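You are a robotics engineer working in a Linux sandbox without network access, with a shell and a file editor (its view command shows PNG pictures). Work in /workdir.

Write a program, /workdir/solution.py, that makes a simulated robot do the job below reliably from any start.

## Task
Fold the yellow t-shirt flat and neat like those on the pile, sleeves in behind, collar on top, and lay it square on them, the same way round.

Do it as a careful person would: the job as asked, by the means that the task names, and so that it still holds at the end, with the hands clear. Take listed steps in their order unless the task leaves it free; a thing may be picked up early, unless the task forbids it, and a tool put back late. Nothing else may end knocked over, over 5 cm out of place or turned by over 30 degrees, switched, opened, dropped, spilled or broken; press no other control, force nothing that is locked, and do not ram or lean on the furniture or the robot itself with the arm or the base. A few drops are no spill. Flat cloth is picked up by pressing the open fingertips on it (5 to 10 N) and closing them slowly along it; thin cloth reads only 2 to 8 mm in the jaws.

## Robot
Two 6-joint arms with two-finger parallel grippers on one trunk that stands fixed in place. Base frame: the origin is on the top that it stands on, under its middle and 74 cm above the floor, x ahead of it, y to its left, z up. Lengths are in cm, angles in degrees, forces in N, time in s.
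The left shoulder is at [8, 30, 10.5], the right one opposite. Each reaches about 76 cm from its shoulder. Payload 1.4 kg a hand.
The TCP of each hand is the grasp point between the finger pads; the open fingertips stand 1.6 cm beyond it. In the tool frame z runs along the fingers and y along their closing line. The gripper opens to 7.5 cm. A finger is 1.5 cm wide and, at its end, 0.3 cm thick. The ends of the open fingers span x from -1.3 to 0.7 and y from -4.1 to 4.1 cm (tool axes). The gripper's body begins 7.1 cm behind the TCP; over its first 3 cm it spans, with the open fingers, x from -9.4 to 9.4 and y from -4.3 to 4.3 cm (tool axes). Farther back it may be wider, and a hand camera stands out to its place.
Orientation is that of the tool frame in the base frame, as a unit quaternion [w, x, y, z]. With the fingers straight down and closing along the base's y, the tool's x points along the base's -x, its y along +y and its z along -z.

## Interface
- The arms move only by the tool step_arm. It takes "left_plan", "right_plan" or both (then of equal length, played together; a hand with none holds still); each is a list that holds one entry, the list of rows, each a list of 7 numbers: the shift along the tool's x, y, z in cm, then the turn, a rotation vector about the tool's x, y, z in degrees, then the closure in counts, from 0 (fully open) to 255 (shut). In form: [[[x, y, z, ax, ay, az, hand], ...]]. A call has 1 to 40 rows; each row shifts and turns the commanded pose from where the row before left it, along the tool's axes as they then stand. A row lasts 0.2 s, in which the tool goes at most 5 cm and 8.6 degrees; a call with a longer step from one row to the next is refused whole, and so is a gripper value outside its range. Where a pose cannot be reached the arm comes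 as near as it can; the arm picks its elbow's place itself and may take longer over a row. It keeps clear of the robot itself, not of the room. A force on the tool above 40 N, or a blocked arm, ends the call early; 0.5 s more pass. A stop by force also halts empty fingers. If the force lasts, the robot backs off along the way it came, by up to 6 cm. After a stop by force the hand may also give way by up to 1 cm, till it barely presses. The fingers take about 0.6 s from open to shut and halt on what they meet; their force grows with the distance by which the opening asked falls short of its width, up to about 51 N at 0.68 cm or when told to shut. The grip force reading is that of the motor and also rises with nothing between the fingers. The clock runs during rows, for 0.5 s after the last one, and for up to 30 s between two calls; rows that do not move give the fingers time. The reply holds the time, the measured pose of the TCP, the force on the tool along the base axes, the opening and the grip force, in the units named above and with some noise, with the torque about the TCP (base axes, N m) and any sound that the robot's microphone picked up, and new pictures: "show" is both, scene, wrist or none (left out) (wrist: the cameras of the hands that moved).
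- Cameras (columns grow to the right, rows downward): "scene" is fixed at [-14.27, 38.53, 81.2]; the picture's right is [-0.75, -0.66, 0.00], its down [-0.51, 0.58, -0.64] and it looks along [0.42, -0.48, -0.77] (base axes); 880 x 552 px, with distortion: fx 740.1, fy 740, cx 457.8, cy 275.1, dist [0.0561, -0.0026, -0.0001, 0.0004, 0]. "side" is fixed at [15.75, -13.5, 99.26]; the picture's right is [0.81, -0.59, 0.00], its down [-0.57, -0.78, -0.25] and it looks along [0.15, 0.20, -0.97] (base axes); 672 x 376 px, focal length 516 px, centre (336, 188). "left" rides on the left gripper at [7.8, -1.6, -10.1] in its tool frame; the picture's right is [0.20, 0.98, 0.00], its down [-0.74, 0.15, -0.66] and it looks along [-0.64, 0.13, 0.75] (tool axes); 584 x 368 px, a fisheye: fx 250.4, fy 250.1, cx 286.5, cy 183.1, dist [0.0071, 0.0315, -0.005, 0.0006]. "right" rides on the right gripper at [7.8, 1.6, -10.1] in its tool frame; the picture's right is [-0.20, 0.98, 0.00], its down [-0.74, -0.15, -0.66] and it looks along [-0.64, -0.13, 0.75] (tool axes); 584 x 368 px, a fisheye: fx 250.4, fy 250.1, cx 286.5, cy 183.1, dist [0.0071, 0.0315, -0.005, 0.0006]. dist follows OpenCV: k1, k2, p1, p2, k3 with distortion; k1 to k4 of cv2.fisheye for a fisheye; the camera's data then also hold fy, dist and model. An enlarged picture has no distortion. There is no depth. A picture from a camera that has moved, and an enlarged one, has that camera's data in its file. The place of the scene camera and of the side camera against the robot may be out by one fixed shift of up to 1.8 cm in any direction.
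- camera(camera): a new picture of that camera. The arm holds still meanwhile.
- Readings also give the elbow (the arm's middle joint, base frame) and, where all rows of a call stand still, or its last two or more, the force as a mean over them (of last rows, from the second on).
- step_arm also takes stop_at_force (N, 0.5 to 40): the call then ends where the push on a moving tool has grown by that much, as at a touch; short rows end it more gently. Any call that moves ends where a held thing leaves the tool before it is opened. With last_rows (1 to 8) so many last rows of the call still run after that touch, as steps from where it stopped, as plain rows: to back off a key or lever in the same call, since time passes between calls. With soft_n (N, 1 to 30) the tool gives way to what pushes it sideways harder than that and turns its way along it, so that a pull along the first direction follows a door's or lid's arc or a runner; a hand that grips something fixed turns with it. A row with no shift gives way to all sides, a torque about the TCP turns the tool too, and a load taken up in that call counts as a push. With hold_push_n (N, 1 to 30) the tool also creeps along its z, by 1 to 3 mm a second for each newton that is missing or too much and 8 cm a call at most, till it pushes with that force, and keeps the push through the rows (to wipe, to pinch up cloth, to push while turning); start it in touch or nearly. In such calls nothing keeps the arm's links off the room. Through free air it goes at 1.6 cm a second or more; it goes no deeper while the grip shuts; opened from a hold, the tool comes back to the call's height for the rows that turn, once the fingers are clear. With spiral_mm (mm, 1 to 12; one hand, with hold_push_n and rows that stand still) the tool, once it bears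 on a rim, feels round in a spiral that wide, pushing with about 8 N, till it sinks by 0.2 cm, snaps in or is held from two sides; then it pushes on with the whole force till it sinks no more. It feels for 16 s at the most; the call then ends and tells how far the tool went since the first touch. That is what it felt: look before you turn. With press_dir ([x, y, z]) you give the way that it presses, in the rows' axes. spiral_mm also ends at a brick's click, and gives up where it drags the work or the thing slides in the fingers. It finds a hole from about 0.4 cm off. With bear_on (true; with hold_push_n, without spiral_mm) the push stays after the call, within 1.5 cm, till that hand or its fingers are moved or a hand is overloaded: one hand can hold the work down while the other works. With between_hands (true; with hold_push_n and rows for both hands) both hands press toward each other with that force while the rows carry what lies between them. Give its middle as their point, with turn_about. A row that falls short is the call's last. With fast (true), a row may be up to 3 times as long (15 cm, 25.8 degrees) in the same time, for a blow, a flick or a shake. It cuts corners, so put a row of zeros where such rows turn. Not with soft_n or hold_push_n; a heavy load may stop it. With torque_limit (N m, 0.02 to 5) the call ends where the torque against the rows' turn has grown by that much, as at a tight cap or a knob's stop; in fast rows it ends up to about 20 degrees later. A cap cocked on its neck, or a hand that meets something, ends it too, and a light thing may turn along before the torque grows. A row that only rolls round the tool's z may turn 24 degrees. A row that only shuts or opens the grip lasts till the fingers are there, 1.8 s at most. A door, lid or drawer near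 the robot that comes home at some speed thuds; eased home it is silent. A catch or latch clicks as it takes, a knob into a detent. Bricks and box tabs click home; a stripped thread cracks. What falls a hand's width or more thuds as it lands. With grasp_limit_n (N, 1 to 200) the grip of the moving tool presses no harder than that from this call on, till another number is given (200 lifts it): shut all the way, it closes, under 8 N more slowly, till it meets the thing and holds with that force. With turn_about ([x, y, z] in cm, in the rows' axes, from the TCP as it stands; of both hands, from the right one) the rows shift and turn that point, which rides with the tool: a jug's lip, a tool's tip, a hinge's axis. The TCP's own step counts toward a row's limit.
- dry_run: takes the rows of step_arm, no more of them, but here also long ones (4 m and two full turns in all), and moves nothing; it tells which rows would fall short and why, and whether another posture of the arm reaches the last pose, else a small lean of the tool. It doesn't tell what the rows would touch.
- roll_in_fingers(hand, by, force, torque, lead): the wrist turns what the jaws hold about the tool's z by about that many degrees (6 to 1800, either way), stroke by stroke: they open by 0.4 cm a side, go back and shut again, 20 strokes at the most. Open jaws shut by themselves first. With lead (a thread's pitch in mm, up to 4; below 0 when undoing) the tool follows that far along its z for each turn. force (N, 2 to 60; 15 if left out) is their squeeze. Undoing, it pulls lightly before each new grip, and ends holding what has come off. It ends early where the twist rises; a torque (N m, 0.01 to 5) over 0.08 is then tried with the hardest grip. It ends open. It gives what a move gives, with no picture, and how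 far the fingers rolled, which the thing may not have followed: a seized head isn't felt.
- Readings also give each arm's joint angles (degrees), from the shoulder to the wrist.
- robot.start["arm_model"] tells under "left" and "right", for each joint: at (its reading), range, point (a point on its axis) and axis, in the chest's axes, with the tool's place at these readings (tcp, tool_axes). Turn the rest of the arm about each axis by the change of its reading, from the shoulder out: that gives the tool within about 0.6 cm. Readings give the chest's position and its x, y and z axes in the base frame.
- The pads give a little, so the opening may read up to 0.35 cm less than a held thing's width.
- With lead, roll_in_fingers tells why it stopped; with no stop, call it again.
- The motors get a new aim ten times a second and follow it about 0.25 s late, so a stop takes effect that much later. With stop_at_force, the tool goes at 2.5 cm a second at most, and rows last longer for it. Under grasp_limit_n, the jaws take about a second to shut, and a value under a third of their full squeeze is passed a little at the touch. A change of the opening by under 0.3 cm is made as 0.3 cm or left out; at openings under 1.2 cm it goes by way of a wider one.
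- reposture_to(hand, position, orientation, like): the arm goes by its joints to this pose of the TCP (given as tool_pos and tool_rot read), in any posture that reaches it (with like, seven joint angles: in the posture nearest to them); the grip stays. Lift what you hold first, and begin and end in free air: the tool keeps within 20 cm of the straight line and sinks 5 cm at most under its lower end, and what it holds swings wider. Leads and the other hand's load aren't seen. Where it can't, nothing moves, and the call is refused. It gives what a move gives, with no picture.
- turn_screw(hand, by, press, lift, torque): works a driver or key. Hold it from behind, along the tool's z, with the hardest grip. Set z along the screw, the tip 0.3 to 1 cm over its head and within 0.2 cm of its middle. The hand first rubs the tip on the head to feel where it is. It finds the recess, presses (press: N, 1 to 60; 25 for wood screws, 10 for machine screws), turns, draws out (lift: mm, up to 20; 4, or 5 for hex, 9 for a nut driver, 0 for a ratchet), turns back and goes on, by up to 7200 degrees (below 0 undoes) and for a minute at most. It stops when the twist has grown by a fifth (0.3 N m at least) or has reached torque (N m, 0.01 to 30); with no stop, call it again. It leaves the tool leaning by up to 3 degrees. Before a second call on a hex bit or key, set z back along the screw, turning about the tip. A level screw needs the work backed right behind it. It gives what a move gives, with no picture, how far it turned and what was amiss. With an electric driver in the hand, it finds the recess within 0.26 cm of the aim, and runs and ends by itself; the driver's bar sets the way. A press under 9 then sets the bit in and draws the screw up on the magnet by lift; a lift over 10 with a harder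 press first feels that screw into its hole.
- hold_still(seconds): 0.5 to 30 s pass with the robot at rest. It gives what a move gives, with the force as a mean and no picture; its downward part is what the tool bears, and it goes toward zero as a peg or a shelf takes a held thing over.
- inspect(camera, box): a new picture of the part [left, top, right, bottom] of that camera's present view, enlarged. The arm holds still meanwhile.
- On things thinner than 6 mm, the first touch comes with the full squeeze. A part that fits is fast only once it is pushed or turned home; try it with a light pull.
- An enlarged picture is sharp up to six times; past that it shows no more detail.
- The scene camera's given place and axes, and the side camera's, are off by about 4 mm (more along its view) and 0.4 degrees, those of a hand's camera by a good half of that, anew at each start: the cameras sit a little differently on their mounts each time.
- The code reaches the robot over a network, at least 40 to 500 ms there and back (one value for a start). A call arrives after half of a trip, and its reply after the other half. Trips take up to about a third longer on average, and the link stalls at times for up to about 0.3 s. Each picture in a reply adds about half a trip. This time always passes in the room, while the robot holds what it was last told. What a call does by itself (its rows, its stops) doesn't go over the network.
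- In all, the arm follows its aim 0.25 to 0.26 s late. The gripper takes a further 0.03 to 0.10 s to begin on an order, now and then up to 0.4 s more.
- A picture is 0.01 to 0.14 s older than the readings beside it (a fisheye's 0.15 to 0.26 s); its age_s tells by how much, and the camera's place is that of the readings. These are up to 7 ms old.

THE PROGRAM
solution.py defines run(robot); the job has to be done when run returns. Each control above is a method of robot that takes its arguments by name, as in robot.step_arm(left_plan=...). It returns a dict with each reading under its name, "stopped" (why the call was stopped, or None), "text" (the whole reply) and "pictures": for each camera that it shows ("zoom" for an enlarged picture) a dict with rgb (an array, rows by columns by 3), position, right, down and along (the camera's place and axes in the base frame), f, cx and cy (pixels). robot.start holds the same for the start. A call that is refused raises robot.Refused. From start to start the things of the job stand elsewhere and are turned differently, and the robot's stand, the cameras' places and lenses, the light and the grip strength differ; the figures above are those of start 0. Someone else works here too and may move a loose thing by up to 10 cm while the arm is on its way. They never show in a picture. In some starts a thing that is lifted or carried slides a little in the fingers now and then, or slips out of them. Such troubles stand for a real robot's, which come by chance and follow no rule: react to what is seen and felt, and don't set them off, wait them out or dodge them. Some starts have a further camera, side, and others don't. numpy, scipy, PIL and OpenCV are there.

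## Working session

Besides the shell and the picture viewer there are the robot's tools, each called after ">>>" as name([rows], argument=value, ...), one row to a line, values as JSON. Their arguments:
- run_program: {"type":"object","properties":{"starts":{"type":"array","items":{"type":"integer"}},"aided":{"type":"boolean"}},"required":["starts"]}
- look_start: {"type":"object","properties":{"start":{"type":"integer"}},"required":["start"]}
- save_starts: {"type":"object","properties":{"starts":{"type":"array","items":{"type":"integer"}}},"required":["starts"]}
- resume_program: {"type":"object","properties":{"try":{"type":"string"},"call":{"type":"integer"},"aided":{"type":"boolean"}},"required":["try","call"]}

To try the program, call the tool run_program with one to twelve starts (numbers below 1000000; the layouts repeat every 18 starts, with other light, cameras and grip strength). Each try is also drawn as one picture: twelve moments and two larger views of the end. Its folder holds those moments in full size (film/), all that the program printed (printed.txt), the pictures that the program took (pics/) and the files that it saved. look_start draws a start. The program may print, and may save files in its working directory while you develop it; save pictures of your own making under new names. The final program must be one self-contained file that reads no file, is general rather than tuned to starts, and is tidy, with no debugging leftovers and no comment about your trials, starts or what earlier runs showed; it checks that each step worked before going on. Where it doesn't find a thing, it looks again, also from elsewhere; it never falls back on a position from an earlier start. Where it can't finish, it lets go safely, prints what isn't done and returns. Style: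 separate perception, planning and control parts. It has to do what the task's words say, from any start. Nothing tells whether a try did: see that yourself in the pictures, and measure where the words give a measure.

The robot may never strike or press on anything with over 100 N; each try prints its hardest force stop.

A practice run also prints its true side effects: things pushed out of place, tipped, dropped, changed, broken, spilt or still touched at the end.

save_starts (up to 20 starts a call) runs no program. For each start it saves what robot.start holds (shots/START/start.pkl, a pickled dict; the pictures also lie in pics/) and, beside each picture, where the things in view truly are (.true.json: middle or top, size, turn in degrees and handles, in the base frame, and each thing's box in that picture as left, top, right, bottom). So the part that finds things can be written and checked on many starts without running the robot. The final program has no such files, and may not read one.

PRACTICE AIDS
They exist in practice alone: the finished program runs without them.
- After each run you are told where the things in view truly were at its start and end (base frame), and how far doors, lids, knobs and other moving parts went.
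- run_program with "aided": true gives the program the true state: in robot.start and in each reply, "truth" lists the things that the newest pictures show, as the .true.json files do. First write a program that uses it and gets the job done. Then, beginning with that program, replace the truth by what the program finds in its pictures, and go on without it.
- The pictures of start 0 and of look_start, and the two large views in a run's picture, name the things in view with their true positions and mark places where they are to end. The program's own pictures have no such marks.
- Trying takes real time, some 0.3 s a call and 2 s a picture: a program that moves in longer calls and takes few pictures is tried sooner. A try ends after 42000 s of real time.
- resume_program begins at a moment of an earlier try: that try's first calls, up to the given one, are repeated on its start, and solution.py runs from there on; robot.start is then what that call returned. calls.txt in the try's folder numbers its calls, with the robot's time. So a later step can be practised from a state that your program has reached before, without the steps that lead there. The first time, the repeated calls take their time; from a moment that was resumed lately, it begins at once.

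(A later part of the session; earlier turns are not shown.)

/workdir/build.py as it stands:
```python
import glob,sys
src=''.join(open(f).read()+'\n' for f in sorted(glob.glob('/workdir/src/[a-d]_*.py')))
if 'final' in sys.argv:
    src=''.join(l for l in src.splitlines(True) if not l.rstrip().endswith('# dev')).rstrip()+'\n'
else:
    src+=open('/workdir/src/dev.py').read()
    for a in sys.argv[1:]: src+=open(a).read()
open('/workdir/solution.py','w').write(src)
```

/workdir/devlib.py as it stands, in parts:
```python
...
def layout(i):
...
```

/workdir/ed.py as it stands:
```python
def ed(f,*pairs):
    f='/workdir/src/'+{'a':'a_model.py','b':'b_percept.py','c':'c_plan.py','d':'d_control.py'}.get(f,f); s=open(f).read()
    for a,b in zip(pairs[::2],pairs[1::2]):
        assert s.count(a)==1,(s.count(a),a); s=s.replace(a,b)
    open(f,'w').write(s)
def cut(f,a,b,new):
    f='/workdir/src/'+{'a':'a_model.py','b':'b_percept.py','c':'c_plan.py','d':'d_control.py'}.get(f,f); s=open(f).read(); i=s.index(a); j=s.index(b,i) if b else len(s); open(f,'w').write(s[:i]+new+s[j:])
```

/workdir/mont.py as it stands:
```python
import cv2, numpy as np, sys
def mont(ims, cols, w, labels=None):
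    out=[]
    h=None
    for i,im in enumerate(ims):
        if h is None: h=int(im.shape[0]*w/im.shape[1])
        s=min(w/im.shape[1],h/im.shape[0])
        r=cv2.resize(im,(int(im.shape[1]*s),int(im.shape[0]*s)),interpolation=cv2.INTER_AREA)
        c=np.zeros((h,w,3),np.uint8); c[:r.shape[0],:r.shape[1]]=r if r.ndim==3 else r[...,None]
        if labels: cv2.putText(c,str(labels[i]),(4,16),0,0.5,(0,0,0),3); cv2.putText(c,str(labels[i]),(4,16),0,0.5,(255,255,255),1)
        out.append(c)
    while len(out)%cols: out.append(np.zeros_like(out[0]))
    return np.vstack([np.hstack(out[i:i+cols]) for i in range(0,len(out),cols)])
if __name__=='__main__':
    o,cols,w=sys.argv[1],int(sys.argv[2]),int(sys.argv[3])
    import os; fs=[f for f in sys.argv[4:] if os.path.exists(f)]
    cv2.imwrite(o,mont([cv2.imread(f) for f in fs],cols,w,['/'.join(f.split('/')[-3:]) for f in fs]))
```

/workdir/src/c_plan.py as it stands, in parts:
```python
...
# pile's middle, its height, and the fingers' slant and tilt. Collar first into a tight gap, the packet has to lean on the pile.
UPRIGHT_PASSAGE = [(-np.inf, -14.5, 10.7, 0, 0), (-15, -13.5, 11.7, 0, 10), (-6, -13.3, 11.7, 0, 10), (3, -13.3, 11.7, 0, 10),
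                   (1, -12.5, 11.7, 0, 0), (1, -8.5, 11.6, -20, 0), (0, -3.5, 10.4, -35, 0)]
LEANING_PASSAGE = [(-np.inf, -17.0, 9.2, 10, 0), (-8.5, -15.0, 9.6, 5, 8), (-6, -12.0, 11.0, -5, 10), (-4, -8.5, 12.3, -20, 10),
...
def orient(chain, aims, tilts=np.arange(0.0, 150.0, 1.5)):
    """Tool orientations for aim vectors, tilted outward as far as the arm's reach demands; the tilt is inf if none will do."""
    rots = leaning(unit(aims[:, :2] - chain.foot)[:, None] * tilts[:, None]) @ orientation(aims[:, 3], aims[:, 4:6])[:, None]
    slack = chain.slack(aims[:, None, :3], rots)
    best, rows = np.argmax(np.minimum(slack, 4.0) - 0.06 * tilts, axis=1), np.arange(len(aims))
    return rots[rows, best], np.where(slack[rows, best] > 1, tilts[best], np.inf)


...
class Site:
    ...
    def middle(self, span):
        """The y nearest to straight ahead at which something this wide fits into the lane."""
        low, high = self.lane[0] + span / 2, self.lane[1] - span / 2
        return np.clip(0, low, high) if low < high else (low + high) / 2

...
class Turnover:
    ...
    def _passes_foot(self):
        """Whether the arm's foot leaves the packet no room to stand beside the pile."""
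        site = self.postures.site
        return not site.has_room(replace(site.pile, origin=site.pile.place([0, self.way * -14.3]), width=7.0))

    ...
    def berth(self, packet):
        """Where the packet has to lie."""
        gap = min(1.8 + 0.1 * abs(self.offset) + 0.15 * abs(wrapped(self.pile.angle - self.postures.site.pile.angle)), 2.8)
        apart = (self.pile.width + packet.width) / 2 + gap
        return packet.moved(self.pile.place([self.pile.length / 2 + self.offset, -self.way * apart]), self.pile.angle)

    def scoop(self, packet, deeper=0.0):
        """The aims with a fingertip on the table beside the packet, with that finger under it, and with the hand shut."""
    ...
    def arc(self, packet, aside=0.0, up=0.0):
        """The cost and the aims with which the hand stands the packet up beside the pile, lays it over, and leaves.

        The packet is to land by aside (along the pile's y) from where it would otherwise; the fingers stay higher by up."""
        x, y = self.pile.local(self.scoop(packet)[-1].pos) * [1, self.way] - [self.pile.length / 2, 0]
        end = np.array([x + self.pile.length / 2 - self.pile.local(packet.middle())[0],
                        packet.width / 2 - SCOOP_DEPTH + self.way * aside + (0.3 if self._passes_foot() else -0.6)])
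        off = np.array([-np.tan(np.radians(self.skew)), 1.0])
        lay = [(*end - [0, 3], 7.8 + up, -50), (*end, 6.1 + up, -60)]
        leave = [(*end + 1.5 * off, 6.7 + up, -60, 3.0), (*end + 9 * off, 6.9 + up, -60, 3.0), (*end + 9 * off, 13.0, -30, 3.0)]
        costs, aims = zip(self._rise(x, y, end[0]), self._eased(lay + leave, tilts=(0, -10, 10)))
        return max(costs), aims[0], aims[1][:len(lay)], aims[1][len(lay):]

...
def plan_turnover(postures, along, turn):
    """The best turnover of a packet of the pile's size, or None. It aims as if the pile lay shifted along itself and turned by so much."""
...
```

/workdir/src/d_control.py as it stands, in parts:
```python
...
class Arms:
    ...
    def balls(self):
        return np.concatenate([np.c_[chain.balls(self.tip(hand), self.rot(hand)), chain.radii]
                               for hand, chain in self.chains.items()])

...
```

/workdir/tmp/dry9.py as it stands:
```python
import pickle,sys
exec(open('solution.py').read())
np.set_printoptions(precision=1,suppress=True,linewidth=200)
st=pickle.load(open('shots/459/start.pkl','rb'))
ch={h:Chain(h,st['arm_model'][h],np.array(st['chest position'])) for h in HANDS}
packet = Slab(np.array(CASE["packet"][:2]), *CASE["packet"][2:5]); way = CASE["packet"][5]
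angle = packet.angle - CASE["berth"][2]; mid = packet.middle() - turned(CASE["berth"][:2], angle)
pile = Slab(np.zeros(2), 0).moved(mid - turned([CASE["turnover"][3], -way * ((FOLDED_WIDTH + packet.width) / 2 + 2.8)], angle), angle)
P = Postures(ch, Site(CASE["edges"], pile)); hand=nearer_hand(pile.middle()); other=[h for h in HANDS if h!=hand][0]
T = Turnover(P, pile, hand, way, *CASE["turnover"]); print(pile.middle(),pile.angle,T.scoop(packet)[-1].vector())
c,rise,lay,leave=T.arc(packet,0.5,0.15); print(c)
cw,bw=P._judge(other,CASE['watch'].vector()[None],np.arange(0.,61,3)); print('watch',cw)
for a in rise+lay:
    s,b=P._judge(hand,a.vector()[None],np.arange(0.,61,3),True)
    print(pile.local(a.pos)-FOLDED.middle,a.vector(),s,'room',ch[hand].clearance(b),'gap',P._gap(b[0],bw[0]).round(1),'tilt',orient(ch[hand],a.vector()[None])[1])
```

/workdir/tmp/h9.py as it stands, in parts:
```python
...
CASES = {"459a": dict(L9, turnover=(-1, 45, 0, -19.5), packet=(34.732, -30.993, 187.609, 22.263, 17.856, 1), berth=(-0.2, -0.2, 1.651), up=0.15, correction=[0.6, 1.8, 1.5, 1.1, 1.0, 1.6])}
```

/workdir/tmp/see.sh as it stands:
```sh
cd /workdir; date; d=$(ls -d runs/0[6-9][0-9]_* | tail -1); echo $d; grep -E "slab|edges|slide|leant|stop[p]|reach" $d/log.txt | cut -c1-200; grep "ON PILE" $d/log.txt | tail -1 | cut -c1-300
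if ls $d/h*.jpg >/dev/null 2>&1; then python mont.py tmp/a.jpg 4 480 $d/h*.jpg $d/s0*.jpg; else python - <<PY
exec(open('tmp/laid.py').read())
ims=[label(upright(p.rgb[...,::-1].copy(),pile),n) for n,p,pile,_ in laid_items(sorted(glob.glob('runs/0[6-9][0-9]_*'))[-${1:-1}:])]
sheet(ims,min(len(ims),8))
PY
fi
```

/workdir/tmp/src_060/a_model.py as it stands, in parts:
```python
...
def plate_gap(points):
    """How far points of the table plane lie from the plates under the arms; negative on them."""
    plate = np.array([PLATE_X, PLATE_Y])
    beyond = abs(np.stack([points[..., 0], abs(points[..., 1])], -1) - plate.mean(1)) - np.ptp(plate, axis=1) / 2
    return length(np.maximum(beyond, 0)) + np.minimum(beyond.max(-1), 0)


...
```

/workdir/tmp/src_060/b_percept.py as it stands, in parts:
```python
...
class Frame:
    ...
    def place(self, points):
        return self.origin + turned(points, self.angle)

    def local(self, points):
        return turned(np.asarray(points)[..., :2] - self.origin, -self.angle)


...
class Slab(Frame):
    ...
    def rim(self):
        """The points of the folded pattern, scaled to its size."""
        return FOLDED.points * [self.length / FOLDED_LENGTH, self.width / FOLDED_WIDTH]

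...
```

```bash
cd /workdir && cat > tmp/e62.py <<'EOF'
from ed import *
ed('c', '''UPRIGHT_PASSAGE = [(-np.inf, -14.5, 10.7, 0, 0), (-15, -13.5, 11.7, 0, 10), (-6, -13.3, 11.7, 0, 10), (3, -13.3, 11.7, 0, 10),
                   (1, -12.5, 11.7, 0, 0), (1, -8.5, 11.6, -20, 0), (0, -3.5, 10.4, -35, 0)]''',
'''UPRIGHT_PASSAGE = [(-np.inf, -17.0, 11.0, 5, 0), (-14, -15.5, 12.8, 0, 10), (-6, -13.8, 12.8, 0, 10), (3.5, -13.3, 12.6, 0, 10),
                   (1.5, -12.5, 12.3, 0, 0), (1.5, -8.5, 11.8, -20, 0), (0.5, -3.5, 10.4, -35, 0)]''',
'(0.3 if self._passes_foot() else -0.6)', '(1.2 if self._passes_foot() else -0.6)')
EOF
python tmp/e62.py
cat > tmp/v.py <<'EOF'
CASE, WATCH, STROKES = CASES["459a"], False, True
EOF
python build.py tmp/h9.py tmp/v.py && python tmp/dry9.py
cat > tmp/p1.py <<'EOF'
exec(open('devlib.py').read())
for i in range(18):
    pile,site,P=layout(i); T=plan_turnover(P,0,0); b=T.berth(pile); x=T.pile.local(T.scoop(b)[-1].pos)[0]
    print(i,pile.middle(),round(pile.angle),(T.roll,T.slant,T.skew,T.offset),T._passes_foot(),plate_gap(pile.place(pile.rim())).min().round(1),round(T.arc(b)[0],1),flush=True)
EOF
python tmp/p1.py
```

```text
[  6.3 -55.8] 185.958 [ 23.8 -29.1   2.    7.6   6.  -44.6   0. ]
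6.45
watch [1.8]
[-20.2 -21.7] [ 24.1 -32.1   6.    6.    7.  -66.6   0. ] [0.] room [4.] gap -3.9 tilt [0.]
[-20.2 -17. ] [ 24.6 -36.8  11.    6.    0.5  -5.    0. ] [0.] room [4.7] gap 11.2 tilt [0.]
[-14.5 -15.5] [ 19.1 -38.9  12.8   6.   -9.9  -1.    0. ] [1.8] room [4.3] gap 14.6 tilt [6.]
[ -6.5 -13.8] [ 11.3 -41.4  12.8   5.1  -9.  -10.9   0. ] [1.8] room [4.2] gap 18.7 tilt [6.]
[  3.  -13.3] [  1.9 -42.9  12.6   5.1  -9.  -10.9   0. ] [8.8] room [4.1] gap 18.5 tilt [1.5]
[  1.  -12.5] [  4.  -43.4  12.3   6.    1.   -9.9   0. ] [4.7] room [5.] gap 16.8 tilt [0.]
[ 1.  -8.5] [  4.4 -47.4  11.8   6.    0.   -0.    0. ] [3.1] room [8.3] gap 18.5 tilt [0.]
[ 0.  -3.5] [  5.9 -52.3  10.4   6.   -1.    9.9   0. ] [0.6] room [12.3] gap 21.8 tilt [0.]
[-0.5  2. ] [  7.  -57.7   8.    6.   -1.6  14.9   0. ] [0.] room [15.1] gap 23.0 tilt [0.]
[-0.5  5. ] [  7.3 -60.7   6.2   6.   -1.6  14.9   0. ] [0.] room [16.2] gap 23.0 tilt [0.]
0 [24.  51.3] -3 (1, 45, 0, np.float64(0.0)) False 5.0 6.2
1 [29.3 37.1] 7 (1, 40, 30, np.float64(0.0)) False 7.8 0.6
2 [22.6 55.8] -11 (1, 45, -10, np.float64(4.5)) False 8.6 7.4
3 [25.7 53.1] 25 (1, 45, 20, np.float64(0.0)) False 8.7 2.4
4 [29.6 41.6] -29 (1, 45, 0, np.float64(3.0)) False 7.0 6.0
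5 [18.  56.5] -8 (1, 45, -10, np.float64(7.5)) False 8.1 7.0
6 [22.9 51.5] 21 (1, 45, 20, np.float64(0.0)) False 5.3 3.0
7 [14.  50.5] -25 (1, 45, 0, np.float64(19.5)) True 2.0 6.6
8 [29.6 50.5] 21 (1, 45, 30, np.float64(0.0)) False 11.0 1.4
9 [  7.5 -55.1] -175 (-1, 45, 10, np.float64(-16.5)) True 5.4 7.2
10 [24.9 44.8] 3 (1, 45, 10, np.float64(0.0)) False 4.1 4.4
11 [26.5 34.2] 1 (1, 35, 20, np.float64(0.0)) False 5.4 1.5
12 [17.7 57.3] 9 (1, 45, -10, np.float64(0.0)) False 6.6 7.4
13 [30.  35.5] 20 (1, 30, 30, np.float64(0.0)) False 7.9 2.0
14 [21.2 49.9] 13 (1, 45, 10, np.float64(0.0)) False 2.7 4.4
15 [24.2 48.2] 9 (1, 45, 10, np.float64(0.0)) False 4.4 4.0
16 [28.2 37.3] -5 (1, 45, 30, np.float64(0.0)) False 6.8 1.5
17 [24.7 54.4] 22 (1, 45, 30, np.float64(0.0)) False 8.4 2.1
```

>>> resume_program(try="060_start459", call=111, aided=true)

```text
start 459: the program ran to its end; ended at 254 s after 11 calls; force stops 0; side effects: none; picture: runs/065_start459/film.png
truly, at the start (base frame, cm): yellow t-shirt middle [20.6, -13.6, 3.6], its own corners (two of the hem, then the upper outer ends) [[19.7, -14.2, 2.4], [20.0, -15.0, 0.1], [23.8, -10.1, 0.1], [19.3, -23.8, 0.1]], the middle of its top edge [26.7, -17.2, 0.5], 18% lying open; sun cap middle [43.0, -64.0, 4.7], turned -20.0 degrees; folded teal t-shirt middle [7.5, -55.1, 3.1], turned -85.0 degrees; folded red t-shirt middle [7.7, -55.7, 1.0], turned -88.0 degrees
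truly, at the end (base frame, cm): yellow t-shirt middle [6.0, -56.9, 5.5], its own corners (two of the hem, then the upper outer ends) [[13.9, -48.3, 4.3], [15.2, -57.8, 5.3], [7.3, -51.9, 4.8], [9.3, -60.5, 5.9]], the middle of its top edge [17.4, -54.2, 4.3], 28% lying open; folded teal t-shirt middle [8.0, -56.8, 3.1], turned -83.0 degrees; folded red t-shirt middle [7.8, -56.0, 1.0], turned -88.0 degrees
```

```bash
bash /workdir/tmp/see.sh 1
```

```text
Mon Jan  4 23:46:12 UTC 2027
runs/065_start459
NOTE slide 1.6127720393235552
   slab [ 18.  -54.3] 192.5 laid [ 0.1 -0.5] 7 P46 23.8x20.4 tp-2.3 sk0.7 ov0.4 f0.94 c-1.2
NOTE edges [-0.8 -2.2  1.1  0.9] creases 11.25 flaw 1.61
   slab [ 18.  -54.6] 191.3 laid [ 0.1 -0.4] 5 P53 23.9x20.2 tp-2.1 sk0.7 ov0.4 f0.95 c-0.8
NOTE edges [-0.9 -1.9  1.   0.9] creases 2.75 flaw 0.77
   ON PILE [[4.6, -7.7], [4.4, 1.9], [11.5, -4.9], [10.6, 3.8], [1.8, -1.4]] {'centre': [6.0, -56.9, 5.5], 'corners': [[16.6, -64.8, 5.1], [14.4, -45.8, 5.0], [-4.6, -49.9, 5.5], [-1.8, -67.3, 6.3]], 'top_z': 8.2, 'lies_open': 0.28}
```

View /workdir/tmp/a.jpg

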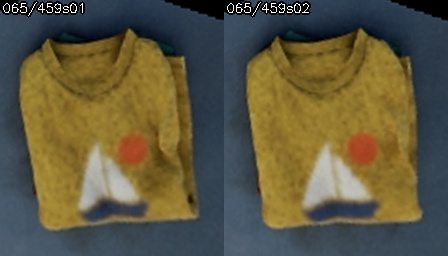

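```bash
cd /workdir && cat > tmp/p2.py <<'EOF'
exec(open('devlib.py').read())
pile,site,P=layout(9); ch=P.chains['right']
for v in ([-1.9,-71.1,12.5,-84,0,0,4.5],[-1.2,-71.6,12.5,-82.7,0,0,4.5],[-1.8,-70.3,12.5,-84,0,0,4.5],[-1.9,-71.1,6.5,-84,0,0,4.5],[13,-69.6,12.5,-84,0,0,4.5],[8.3,-70.5,13,6,.5,-5,3],[8.3,-70.5,7,6,-1.6,15,3],[8.3,-70.5,7,6,-5,45,3]):
    v=np.array([v],float); r,t=orient(ch,v); b=ch.balls(v[:,:3],r)[0]; e=-b[:,1]+ch.radii; print(v,t,e.max().round(1),e.argmax(),(b[:,0]-ch.radii).min().round(1))
EOF
python tmp/p2.py; grep -h -E "right aim \[ *-?[0-9.]+ +-7[0-9]" runs/060_start459/log.txt runs/059_start441/log.txt runs/058_start405/log.txt | cut -c1-110 | sort | uniq -c | sort -k6 | head -70
```

```text
[[ -1.9 -71.1  12.5 -84.    0.    0.    4.5]] [9.] 81.7 10 -7.5
[[ -1.2 -71.6  12.5 -82.7   0.    0.    4.5]] [9.] 82.2 10 -6.8
[[ -1.8 -70.3  12.5 -84.    0.    0.    4.5]] [7.5] 81.4 10 -7.5
[[ -1.9 -71.1   6.5 -84.    0.    0.    4.5]] [0.] 84.6 10 -7.9
[[ 13.  -69.6  12.5 -84.    0.    0.    4.5]] [7.5] 80.7 10 2.1
[[  8.3 -70.5  13.    6.    0.5  -5.    3. ]] [0.] 77.9 10 -3.2
[[  8.3 -70.5   7.    6.   -1.6  15.    3. ]] [10.5] 80.9 10 -2.9
[[  8.3 -70.5   7.    6.   -5.   45.    3. ]] [40.5] 81.0 10 -2.5
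      1     right aim [  8.3 -70.1  13.    4.3  -9.6  -5.8   3. ] err [-0.  -0.7 -0.1] w 2.96 F [0.3, -2.2, 0.9]
      1     right aim [  9.9 -70.1  13.    5.4  -9.5  -5.9   3. ] err [-0.   0.1 -0.5] w 2.97 F [-0.4, -1.2, -0.7]
      1     right aim [ -1.8 -70.3  12.5 -84.    0.    0.    4.5] err [ 0.9  3.3 -5. ] w 4.51 F [1.2, 3.2, -1.1]
      1     right aim [ -1.8 -70.3  12.5 -84.    0.    0.    4.5] err [ 2.3  8.3 -5.2] w 4.44 F [0.4, 2.9, -1.8]
      1     right aim [ -1.8 -70.3  12.5 -84.    0.    0.    4.5] err [ 3.6 12.7 -3.4] w 4.51 F [0.8, -2.5, 0.6]
      1     right aim [ -1.8 -70.3  12.5 -84.    0.    0.    4.5] err [ 3.8 12.6 -3.8] w 4.44 F [0.7, -2.4, 0.0]
      1     right aim [ -1.8 -70.3  12.5 -84.    0.    0.    4.5] err [ 3.8 12.7 -3.6] w 4.51 F [0.3, -2.8, 0.8]
      1     right aim [ -1.8 -70.3  12.5 -84.    0.    0.    4.5] err [-0.1 -0.3 -0.2] w 4.44 F [0.5, 4.4, -1.6]
      1     right aim [ -1.8 -70.3  12.5 -84.    0.    0.    4.5] err [-0.1 -0.6  0.5] w 4.44 F [0.6, 5.1, -1.6]
      1     right aim [ -1.8 -70.3  12.5 -84.    0.    0.    4.5] err [-0.2 -0.3  0.1] w 4.51 F [0.7, 4.8, -2.2]
      1     right aim [ -1.8 -70.3  12.5 -84.    0.    0.    4.5] err [-0.2 -0.5  0.4] w 4.51 F [0.0, 4.6, -1.7]
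      1     right aim [ -1.8 -70.3  12.5 -84.    0.    0.    4.5] err [-0.2 -0.9  0.9] w 4.51 F [0.5, 5.1, -1.5]
      1     right aim [ -2.1 -70.5  12.5 -84.6   0.    0.    4.5] err [ 0.1 -0.7  0.4] w 4.51 F [-0.1, 2.1, -0.9]
      1     right aim [ -2.1 -70.5  12.5 -84.6   0.    0.    4.5] err [ 0.1 -1.  -0. ] w 4.51 F [0.2, 5.8, -2.4]
      1     right aim [ -2.1 -70.5  12.5 -84.6   0.    0.    4.5] err [ 0.1 -1.5  1. ] w 4.48 F [0.4, 5.1, -1.2]
      1     right aim [ -2.1 -70.5  12.5 -84.6   0.    0.    4.5] err [ 0.2 -0.9  0.1] w 4.48 F [0.6, 4.2, -2.2]
      1     right aim [ -2.1 -70.5  12.5 -84.6   0.    0.    4.5] err [ 1.   2.7 -5. ] w 4.48 F [1.4, 3.0, -0.3]
      1     right aim [ -2.1 -70.5  12.5 -84.6   0.    0.    4.5] err [ 2.6  7.8 -5.1] w 4.51 F [1.3, 4.0, 0.4]
      1     right aim [ -2.1 -70.5  12.5 -84.6   0.    0.    4.5] err [ 4.  12.2 -3.4] w 4.48 F [0.8, -2.4, 0.6]
      1     right aim [ -2.1 -70.5  12.5 -84.6   0.    0.    4.5] err [ 4.  12.2 -3.7] w 4.51 F [-0.3, -2.3, 1.0]
      1     right aim [  8.3 -70.5  13.    6.    0.5  -5.    3. ] err [ 0.3 -0.1 -0.8] w 2.96 F [-0.3, 0.5, -1.5]
      1     right aim [ -1.9 -70.6  12.5 -84.3   0.    0.    4.5] err [ 0.1 -0.7  0.4] w 4.51 F [0.2, 2.9, -1.5]
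      1     right aim [ -1.9 -70.6  12.5 -84.3   0.    0.    4.5] err [ 0.1 -0.7 -0.2] w 4.48 F [0.6, 2.4, -1.0]
      1     right aim [ -1.9 -70.6  12.5 -84.3   0.    0.    4.5] err [ 0.2 -0.6 -0.3] w 4.51 F [1.8, 4.1, -1.6]
      1     right aim [ -1.9 -70.6  12.5 -84.3   0.    0.    4.5] err [ 0.2 -1.1  0.8] w 4.51 F [1.0, 5.2, -1.7]
      1     right aim [ -1.9 -70.6  12.5 -84.3   0.    0.    4.5] err [ 0.3 -0.6 -0.3] w 4.44 F [0.6, 1.8, -1.9]
      1     right aim [ -1.9 -70.6  12.5 -84.3   0.    0.    4.5] err [ 1.2  2.9 -5. ] w 4.51 F [0.7, 4.2, -2.1]
      1     right aim [ -1.9 -70.6  12.5 -84.3   0.    0.    4.5] err [ 2.6  7.9 -5.2] w 4.48 F [1.6, 3.9, -1.0]
      1     right aim [ -1.9 -70.6  12.5 -84.3   0.    0.    4.5] err [ 4.  12.3 -3.6] w 4.44 F [0.9, -1.9, 0.4]
      1     right aim [ -1.9 -70.6  12.5 -84.3   0.    0.    4.5] err [ 4.  12.4 -3.7] w 4.51 F [0.3, -2.5, 0.9]
      1     right aim [ -1.9 -70.6  12.5 -84.3   0.    0.    4.5] err [ 4.  12.5 -3.6] w 4.51 F [0.3, -3.3, 0.7]
      1     right aim [  8.4 -70.6  13.    5.7  -9.4  -6.    3. ] err [ 0.2 -0.7 -0.9] w 2.96 F [-0.1, -0.8, -0.6]
      1     right aim [  8.7 -70.7  13.    5.6  -9.4  -6.    3. ] err [ 0.1 -0.4 -1. ] w 3.0 F [-0.1, 0.0, -1.3]
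      1     right aim [ -1.9 -71.1  12.5 -84.    0.    0.    4.5] err [ 0.1 -1.  -0.2] w 4.51 F [1.4, 3.2, -1.6]
      1     right aim [ -1.9 -71.1  12.5 -84.    0.    0.    4.5] err [ 0.1 -1.3  0. ] w 4.51 F [0.0, 1.2, -1.1]
      1     right aim [ -1.9 -71.1  12.5 -84.    0.    0.    4.5] err [ 0.2 -0.9  0.5] w 4.51 F [0.7, 4.2, -2.4]
      1     right aim [ -1.9 -71.1  12.5 -84.    0.    0.    4.5] err [ 0.2 -1.1 -0.7] w 4.48 F [-0.7, 1.8, -1.9]
      1     right aim [ -1.9 -71.1  12.5 -84.    0.    0.    4.5] err [ 0.2 -1.2 -0.6] w 4.51 F [-0.2, 0.6, -1.8]
      1     right aim [ -1.9 -71.1  12.5 -84.    0.    0.    4.5] err [ 1.   2.5 -4.9] w 4.51 F [1.5, 4.8, -1.4]
      1     right aim [ -1.9 -71.1  12.5 -84.    0.    0.    4.5] err [ 2.5  7.4 -5. ] w 4.51 F [1.4, 2.8, -2.0]
      1     right aim [ -1.9 -71.1  12.5 -84.    0.    0.    4.5] err [ 3.8 11.8 -3.5] w 4.48 F [0.8, -2.4, 1.3]
      1     right aim [ -1.9 -71.1  12.5 -84.    0.    0.    4.5] err [ 3.8 11.9 -3.5] w 4.51 F [0.7, -2.7, 1.3]
      1     right aim [ -1.9 -71.1  12.5 -84.    0.    0.    4.5] err [ 3.9 11.9 -3.6] w 4.51 F [0.3, -3.8, 1.0]
      1     right aim [ -1.8 -71.2  12.5 -83.8   0.    0.    4.5] err [ 0.2 -0.4  0.6] w 4.51 F [1.0, 6.2, -2.8]
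      1     right aim [ -1.8 -71.2  12.5 -83.8   0.    0.    4.5] err [ 0.2 -0.5 -0. ] w 4.48 F [0.8, 3.2, -2.1]
      1     right aim [ -1.8 -71.2  12.5 -83.8   0.    0.    4.5] err [ 0.2 -0.5 -0.3] w 4.51 F [-0.6, -0.9, -0.6]
      1     right aim [ -1.8 -71.2  12.5 -83.8   0.    0.    4.5] err [ 0.2 -0.7 -0.8] w 4.48 F [-0.5, -0.4, -1.6]
      1     right aim [ -1.8 -71.2  12.5 -83.8   0.    0.    4.5] err [ 0.3 -0.7 -0.7] w 4.51 F [-1.2, -3.6, 0.6]
      1     right aim [ -1.8 -71.2  12.5 -83.8   0.    0.    4.5] err [ 1.   2.9 -4.9] w 4.51 F [0.6, 3.8, -1.1]
      1     right aim [ -1.8 -71.2  12.5 -83.8   0.    0.    4.5] err [ 2.5  8.1 -5.1] w 4.51 F [2.5, 2.4, -1.4]
      1     right aim [ -1.8 -71.2  12.5 -83.8   0.    0.    4.5] err [ 4.  12.4 -3.6] w 4.48 F [0.1, -1.7, 0.4]
      1     right aim [ -1.8 -71.2  12.5 -83.8   0.    0.    4.5] err [ 4.  12.5 -3.4] w 4.48 F [0.0, -1.7, 0.0]
      1     right aim [ -1.8 -71.2  12.5 -83.8   0.    0.    4.5] err [ 4.  12.6 -3.7] w 4.51 F [-0.3, -2.7, 1.1]
      1     right aim [  9.1 -71.4  13.    4.1  -9.6  -5.7   3. ] err [ 0.   0.2 -0.8] w 3.0 F [-0.2, 0.1, -1.2]
      1     right aim [ -1.2 -71.6  12.5 -82.7   0.    0.    4.5] err [ 0.7 -0.3 -0.4] w 4.47 F [1.6, -0.3, -1.1]
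      1     right aim [ -1.2 -71.6  12.5 -82.7   0.    0.    4.5] err [ 0.9  0.2 -0.6] w 4.5 F [0.5, -0.7, 0.1]
      1     right aim [ -1.2 -71.6  12.5 -82.7   0.    0.    4.5] err [ 1.5  2.4 -4.6] w 4.47 F [1.1, 4.4, -1.8]
      1     right aim [ -1.2 -71.6  12.5 -82.7   0.    0.    4.5] err [ 2.7  7.7 -5. ] w 4.5 F [1.1, 3.7, -1.5]
```

```bash
cd /workdir && ls && wc -l src/*.py && cat build.py && cat ed.py && cat src/dev.py
```

```text
build.py
dev
devlib.py
ed.py
exp
fake.py
log.txt
mont.py
pics
replan.py
rows.py
runs
sh2.sh
shots
show.sh
solution.py
sq.py
src
stages.py
start0
steps.py
tmp
troubles.py
turn.py
zooms.py
   254 src/a_model.py
   443 src/b_percept.py
   736 src/c_plan.py
   659 src/d_control.py
    77 src/dev.py
  2169 total
import glob,sys
src=''.join(open(f).read()+'\n' for f in sorted(glob.glob('/workdir/src/[a-d]_*.py')))
if 'final' in sys.argv:
    src=''.join(l for l in src.splitlines(True) if not l.rstrip().endswith('# dev')).rstrip()+'\n'
else:
    src+=open('/workdir/src/dev.py').read()
    for a in sys.argv[1:]: src+=open(a).read()
open('/workdir/solution.py','w').write(src)
def ed(f,*pairs):
    f='/workdir/src/'+{'a':'a_model.py','b':'b_percept.py','c':'c_plan.py','d':'d_control.py'}.get(f,f); s=open(f).read()
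    for a,b in zip(pairs[::2],pairs[1::2]):
        assert s.count(a)==1,(s.count(a),a); s=s.replace(a,b)
    open(f,'w').write(s)
def cut(f,a,b,new):
    f='/workdir/src/'+{'a':'a_model.py','b':'b_percept.py','c':'c_plan.py','d':'d_control.py'}.get(f,f); s=open(f).read(); i=s.index(a); j=s.index(b,i) if b else len(s); open(f,'w').write(s[:i]+new+s[j:])

import time, os, sys
_log = None
def log(*a):
    global _log
    _log = _log or open("log.txt", "w")
    np.set_printoptions(precision=1, suppress=True, linewidth=200)
    print(*a, file=_log, flush=True)
TRUTH = {}
PILE = {}
CAP, REDO = 90000, True
_p = [0]
def log_picture(camera, reply):
    _p[0] += 1
    log(f"      picture {_p[0]} {camera} t={reply.get('time')}")
def true_pile():
    a = PILE["yaw"] - 90
    return Slab(np.array(PILE["centre"][:2]) - FOLDED_LENGTH / 2 * heading(a), a)
def around(p, r=18):
    c = np.rint(p); return (c[0] - r, c[0] + r, c[1] - r, c[1] + r)
def keep_pile(plan, m):
    text = f"pile {m.score:.0f} {m.fit.mean():.2f}" if hasattr(m, "fit") else "pile"
    if PILE: t = true_pile(); text += f" {t.local(m.place(FOLDED.middle)) - FOLDED.middle} {wrapped(m.angle - t.angle):.1f}"
    keep(plan, None, m if hasattr(m, "fit") else None, also=None if hasattr(m, "fit") else m, text=text, box=around(np.clip(m.place(FOLDED.middle), (-1, -66), (46, 66))))
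def keep_laid(plan, outline, slab, ref):
    keep(plan, outline, slab=slab, text=f"laid {ref.local(slab.middle()) - [ref.length / 2, 0]} {wrapped(slab.angle - ref.angle):.0f} P{print_area(outline, slab):.0f}", box=around(ref.middle(), 20), k=4, also=ref)
    local_truth()
def check_cap(job, step, cap=None):
    if step == job.open_up and job.arms.reading["time"] > (CAP if cap is None or REDO else cap): raise Unfinished("cap")
def local_truth():
    if PILE:
        t = true_pile(); log("   ON PILE", t.local(np.array(TRUTH["own_corners"] + [TRUTH["neck"]])).round(1).tolist(), {k: v for k, v in TRUTH.items() if k not in ("name", "own_corners", "neck", "box")})
def log_truth(r):
    for t in r.get("truth", []):
        if "teal" in t["name"] and (t["centre"], t["yaw"]) != (PILE.get("centre"), PILE.get("yaw")):
            PILE.update(t); log("      truth pile", t["centre"], t["yaw"])
    t = [t for t in r.get("truth", []) if t["name"].startswith("yellow")]
    if t and t[0].get("own_corners") != TRUTH.get("own_corners"):
        TRUTH.update(t[0])
        log("      truth", t[0].get("own_corners"), "neck", t[0].get("neck"), "open", t[0].get("lies_open"), "top", t[0].get("top_z"))
def sketch(plan, outline=None, match=None, grasps=(), text="", box=(2, 54, -36, 36), k=2, truth=None, slab=None, also=None):
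    i0, i1 = [int((v - GRID_ORIGIN[0]) / CELL) for v in box[:2]]; j0, j1 = [int((v - GRID_ORIGIN[1]) / CELL) for v in box[2:]]
    im = cv2.resize(plan.rgb[i0:i1 + 1, j0:j1 + 1][::-1, ::-1, ::-1].copy(), None, fx=k, fy=k, interpolation=cv2.INTER_CUBIC)
    px = lambda p: (int(round((box[3] - p[1]) / CELL * k + k / 2)), int(round((box[1] - p[0]) / CELL * k + k / 2)))
    if outline is not None:
        for p, s in zip(outline.rim[::2], outline.sure[::2]): cv2.circle(im, px(p), 0, (255, 255, 255) if s else (0, 0, 255), -1)
    if match is not None:
        for p, f in zip(match.place((OPEN if len(match.fit) == len(OPEN.points) else FOLDED).points), match.fit): cv2.circle(im, px(p), 2 if f > .5 else 1, (0, 255, 0) if f > .5 else (255, 0, 255), -1)
    if slab is not None:
        cv2.polylines(im, [np.array([px(p) for p in slab.place(np.array([[0, -.5], [1, -.5], [1, .5], [0, .5]]) * [slab.length, slab.width])])], True, (255, 0, 255), 1)
        text += f" {slab.length:.1f}x{slab.width:.1f} tp{slab.taper:.1f} sk{slab.skew:.1f} ov{slab.overhang:.1f} f{slab.fill:.2f} c{slab.collar:.1f}"
        log("   slab", slab.origin, round(float(slab.angle), 1), text)
    if also is not None:
        cv2.polylines(im, [np.array([px(p) for p in also.place(np.array([[0, -.5], [1, -.5], [1, .5], [0, .5]]) * [also.length, also.width])])], True, (0, 255, 0), 1)
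    for g in grasps:
        d = heading(g.closing) * g.gap / 2
        cv2.line(im, px(g.point - d), px(g.point + d), (0, 0, 255), 2)
    truth = truth or TRUTH
    if truth.get("own_corners"):
        for n, p in zip("hhssn", truth["own_corners"] + [truth["neck"]]): cv2.putText(im, n, (px(p)[0] - 4, px(p)[1] + 4), 0, .5, (0, 0, 0), 1)
    cv2.putText(im, text, (4, im.shape[0] - 8), 0, .55, (0, 0, 0), 3); cv2.putText(im, text, (4, im.shape[0] - 8), 0, .55, (255, 255, 255), 1)
    return im
_n = [0]
def keep(plan, outline=None, match=None, grasps=(), text="", **k):
    _n[0] += 1
    cv2.imwrite(f"s{_n[0]:02d}.jpg", sketch(plan, outline, match, grasps, text, **k))
    np.savez_compressed(f"s{_n[0]:02d}.npz", rgb=plan.rgb, seen=plan.seen, truth=np.array(TRUTH["own_corners"] + [TRUTH["neck"]] if TRUTH.get("own_corners") else []))
    log(f"== s{_n[0]:02d}", text, [(g.point, round(float(g.closing)), g.gap) for g in grasps])
def first_step(job): return None
def start_number():
    try: return int(os.getcwd().split("start")[-1].split("_")[0])
    except ValueError: return 0
_s = [0]
def peek(moves, hand, tag):
    return log('== h', 0, tag, 'tip', moves.arms.tip(hand), moves.arms.width(hand))
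    im = moves.eyes.view(hand).rgb[..., ::-1].copy(); cv2.putText(im, tag, (6, 360), 0, .7, (0, 0, 255), 2)
    _s[0] += 1; cv2.imwrite(f"h{_s[0]:02d}.jpg", im); log("== h", _s[0], tag, "tip", moves.arms.tip(hand), moves.arms.width(hand))
```

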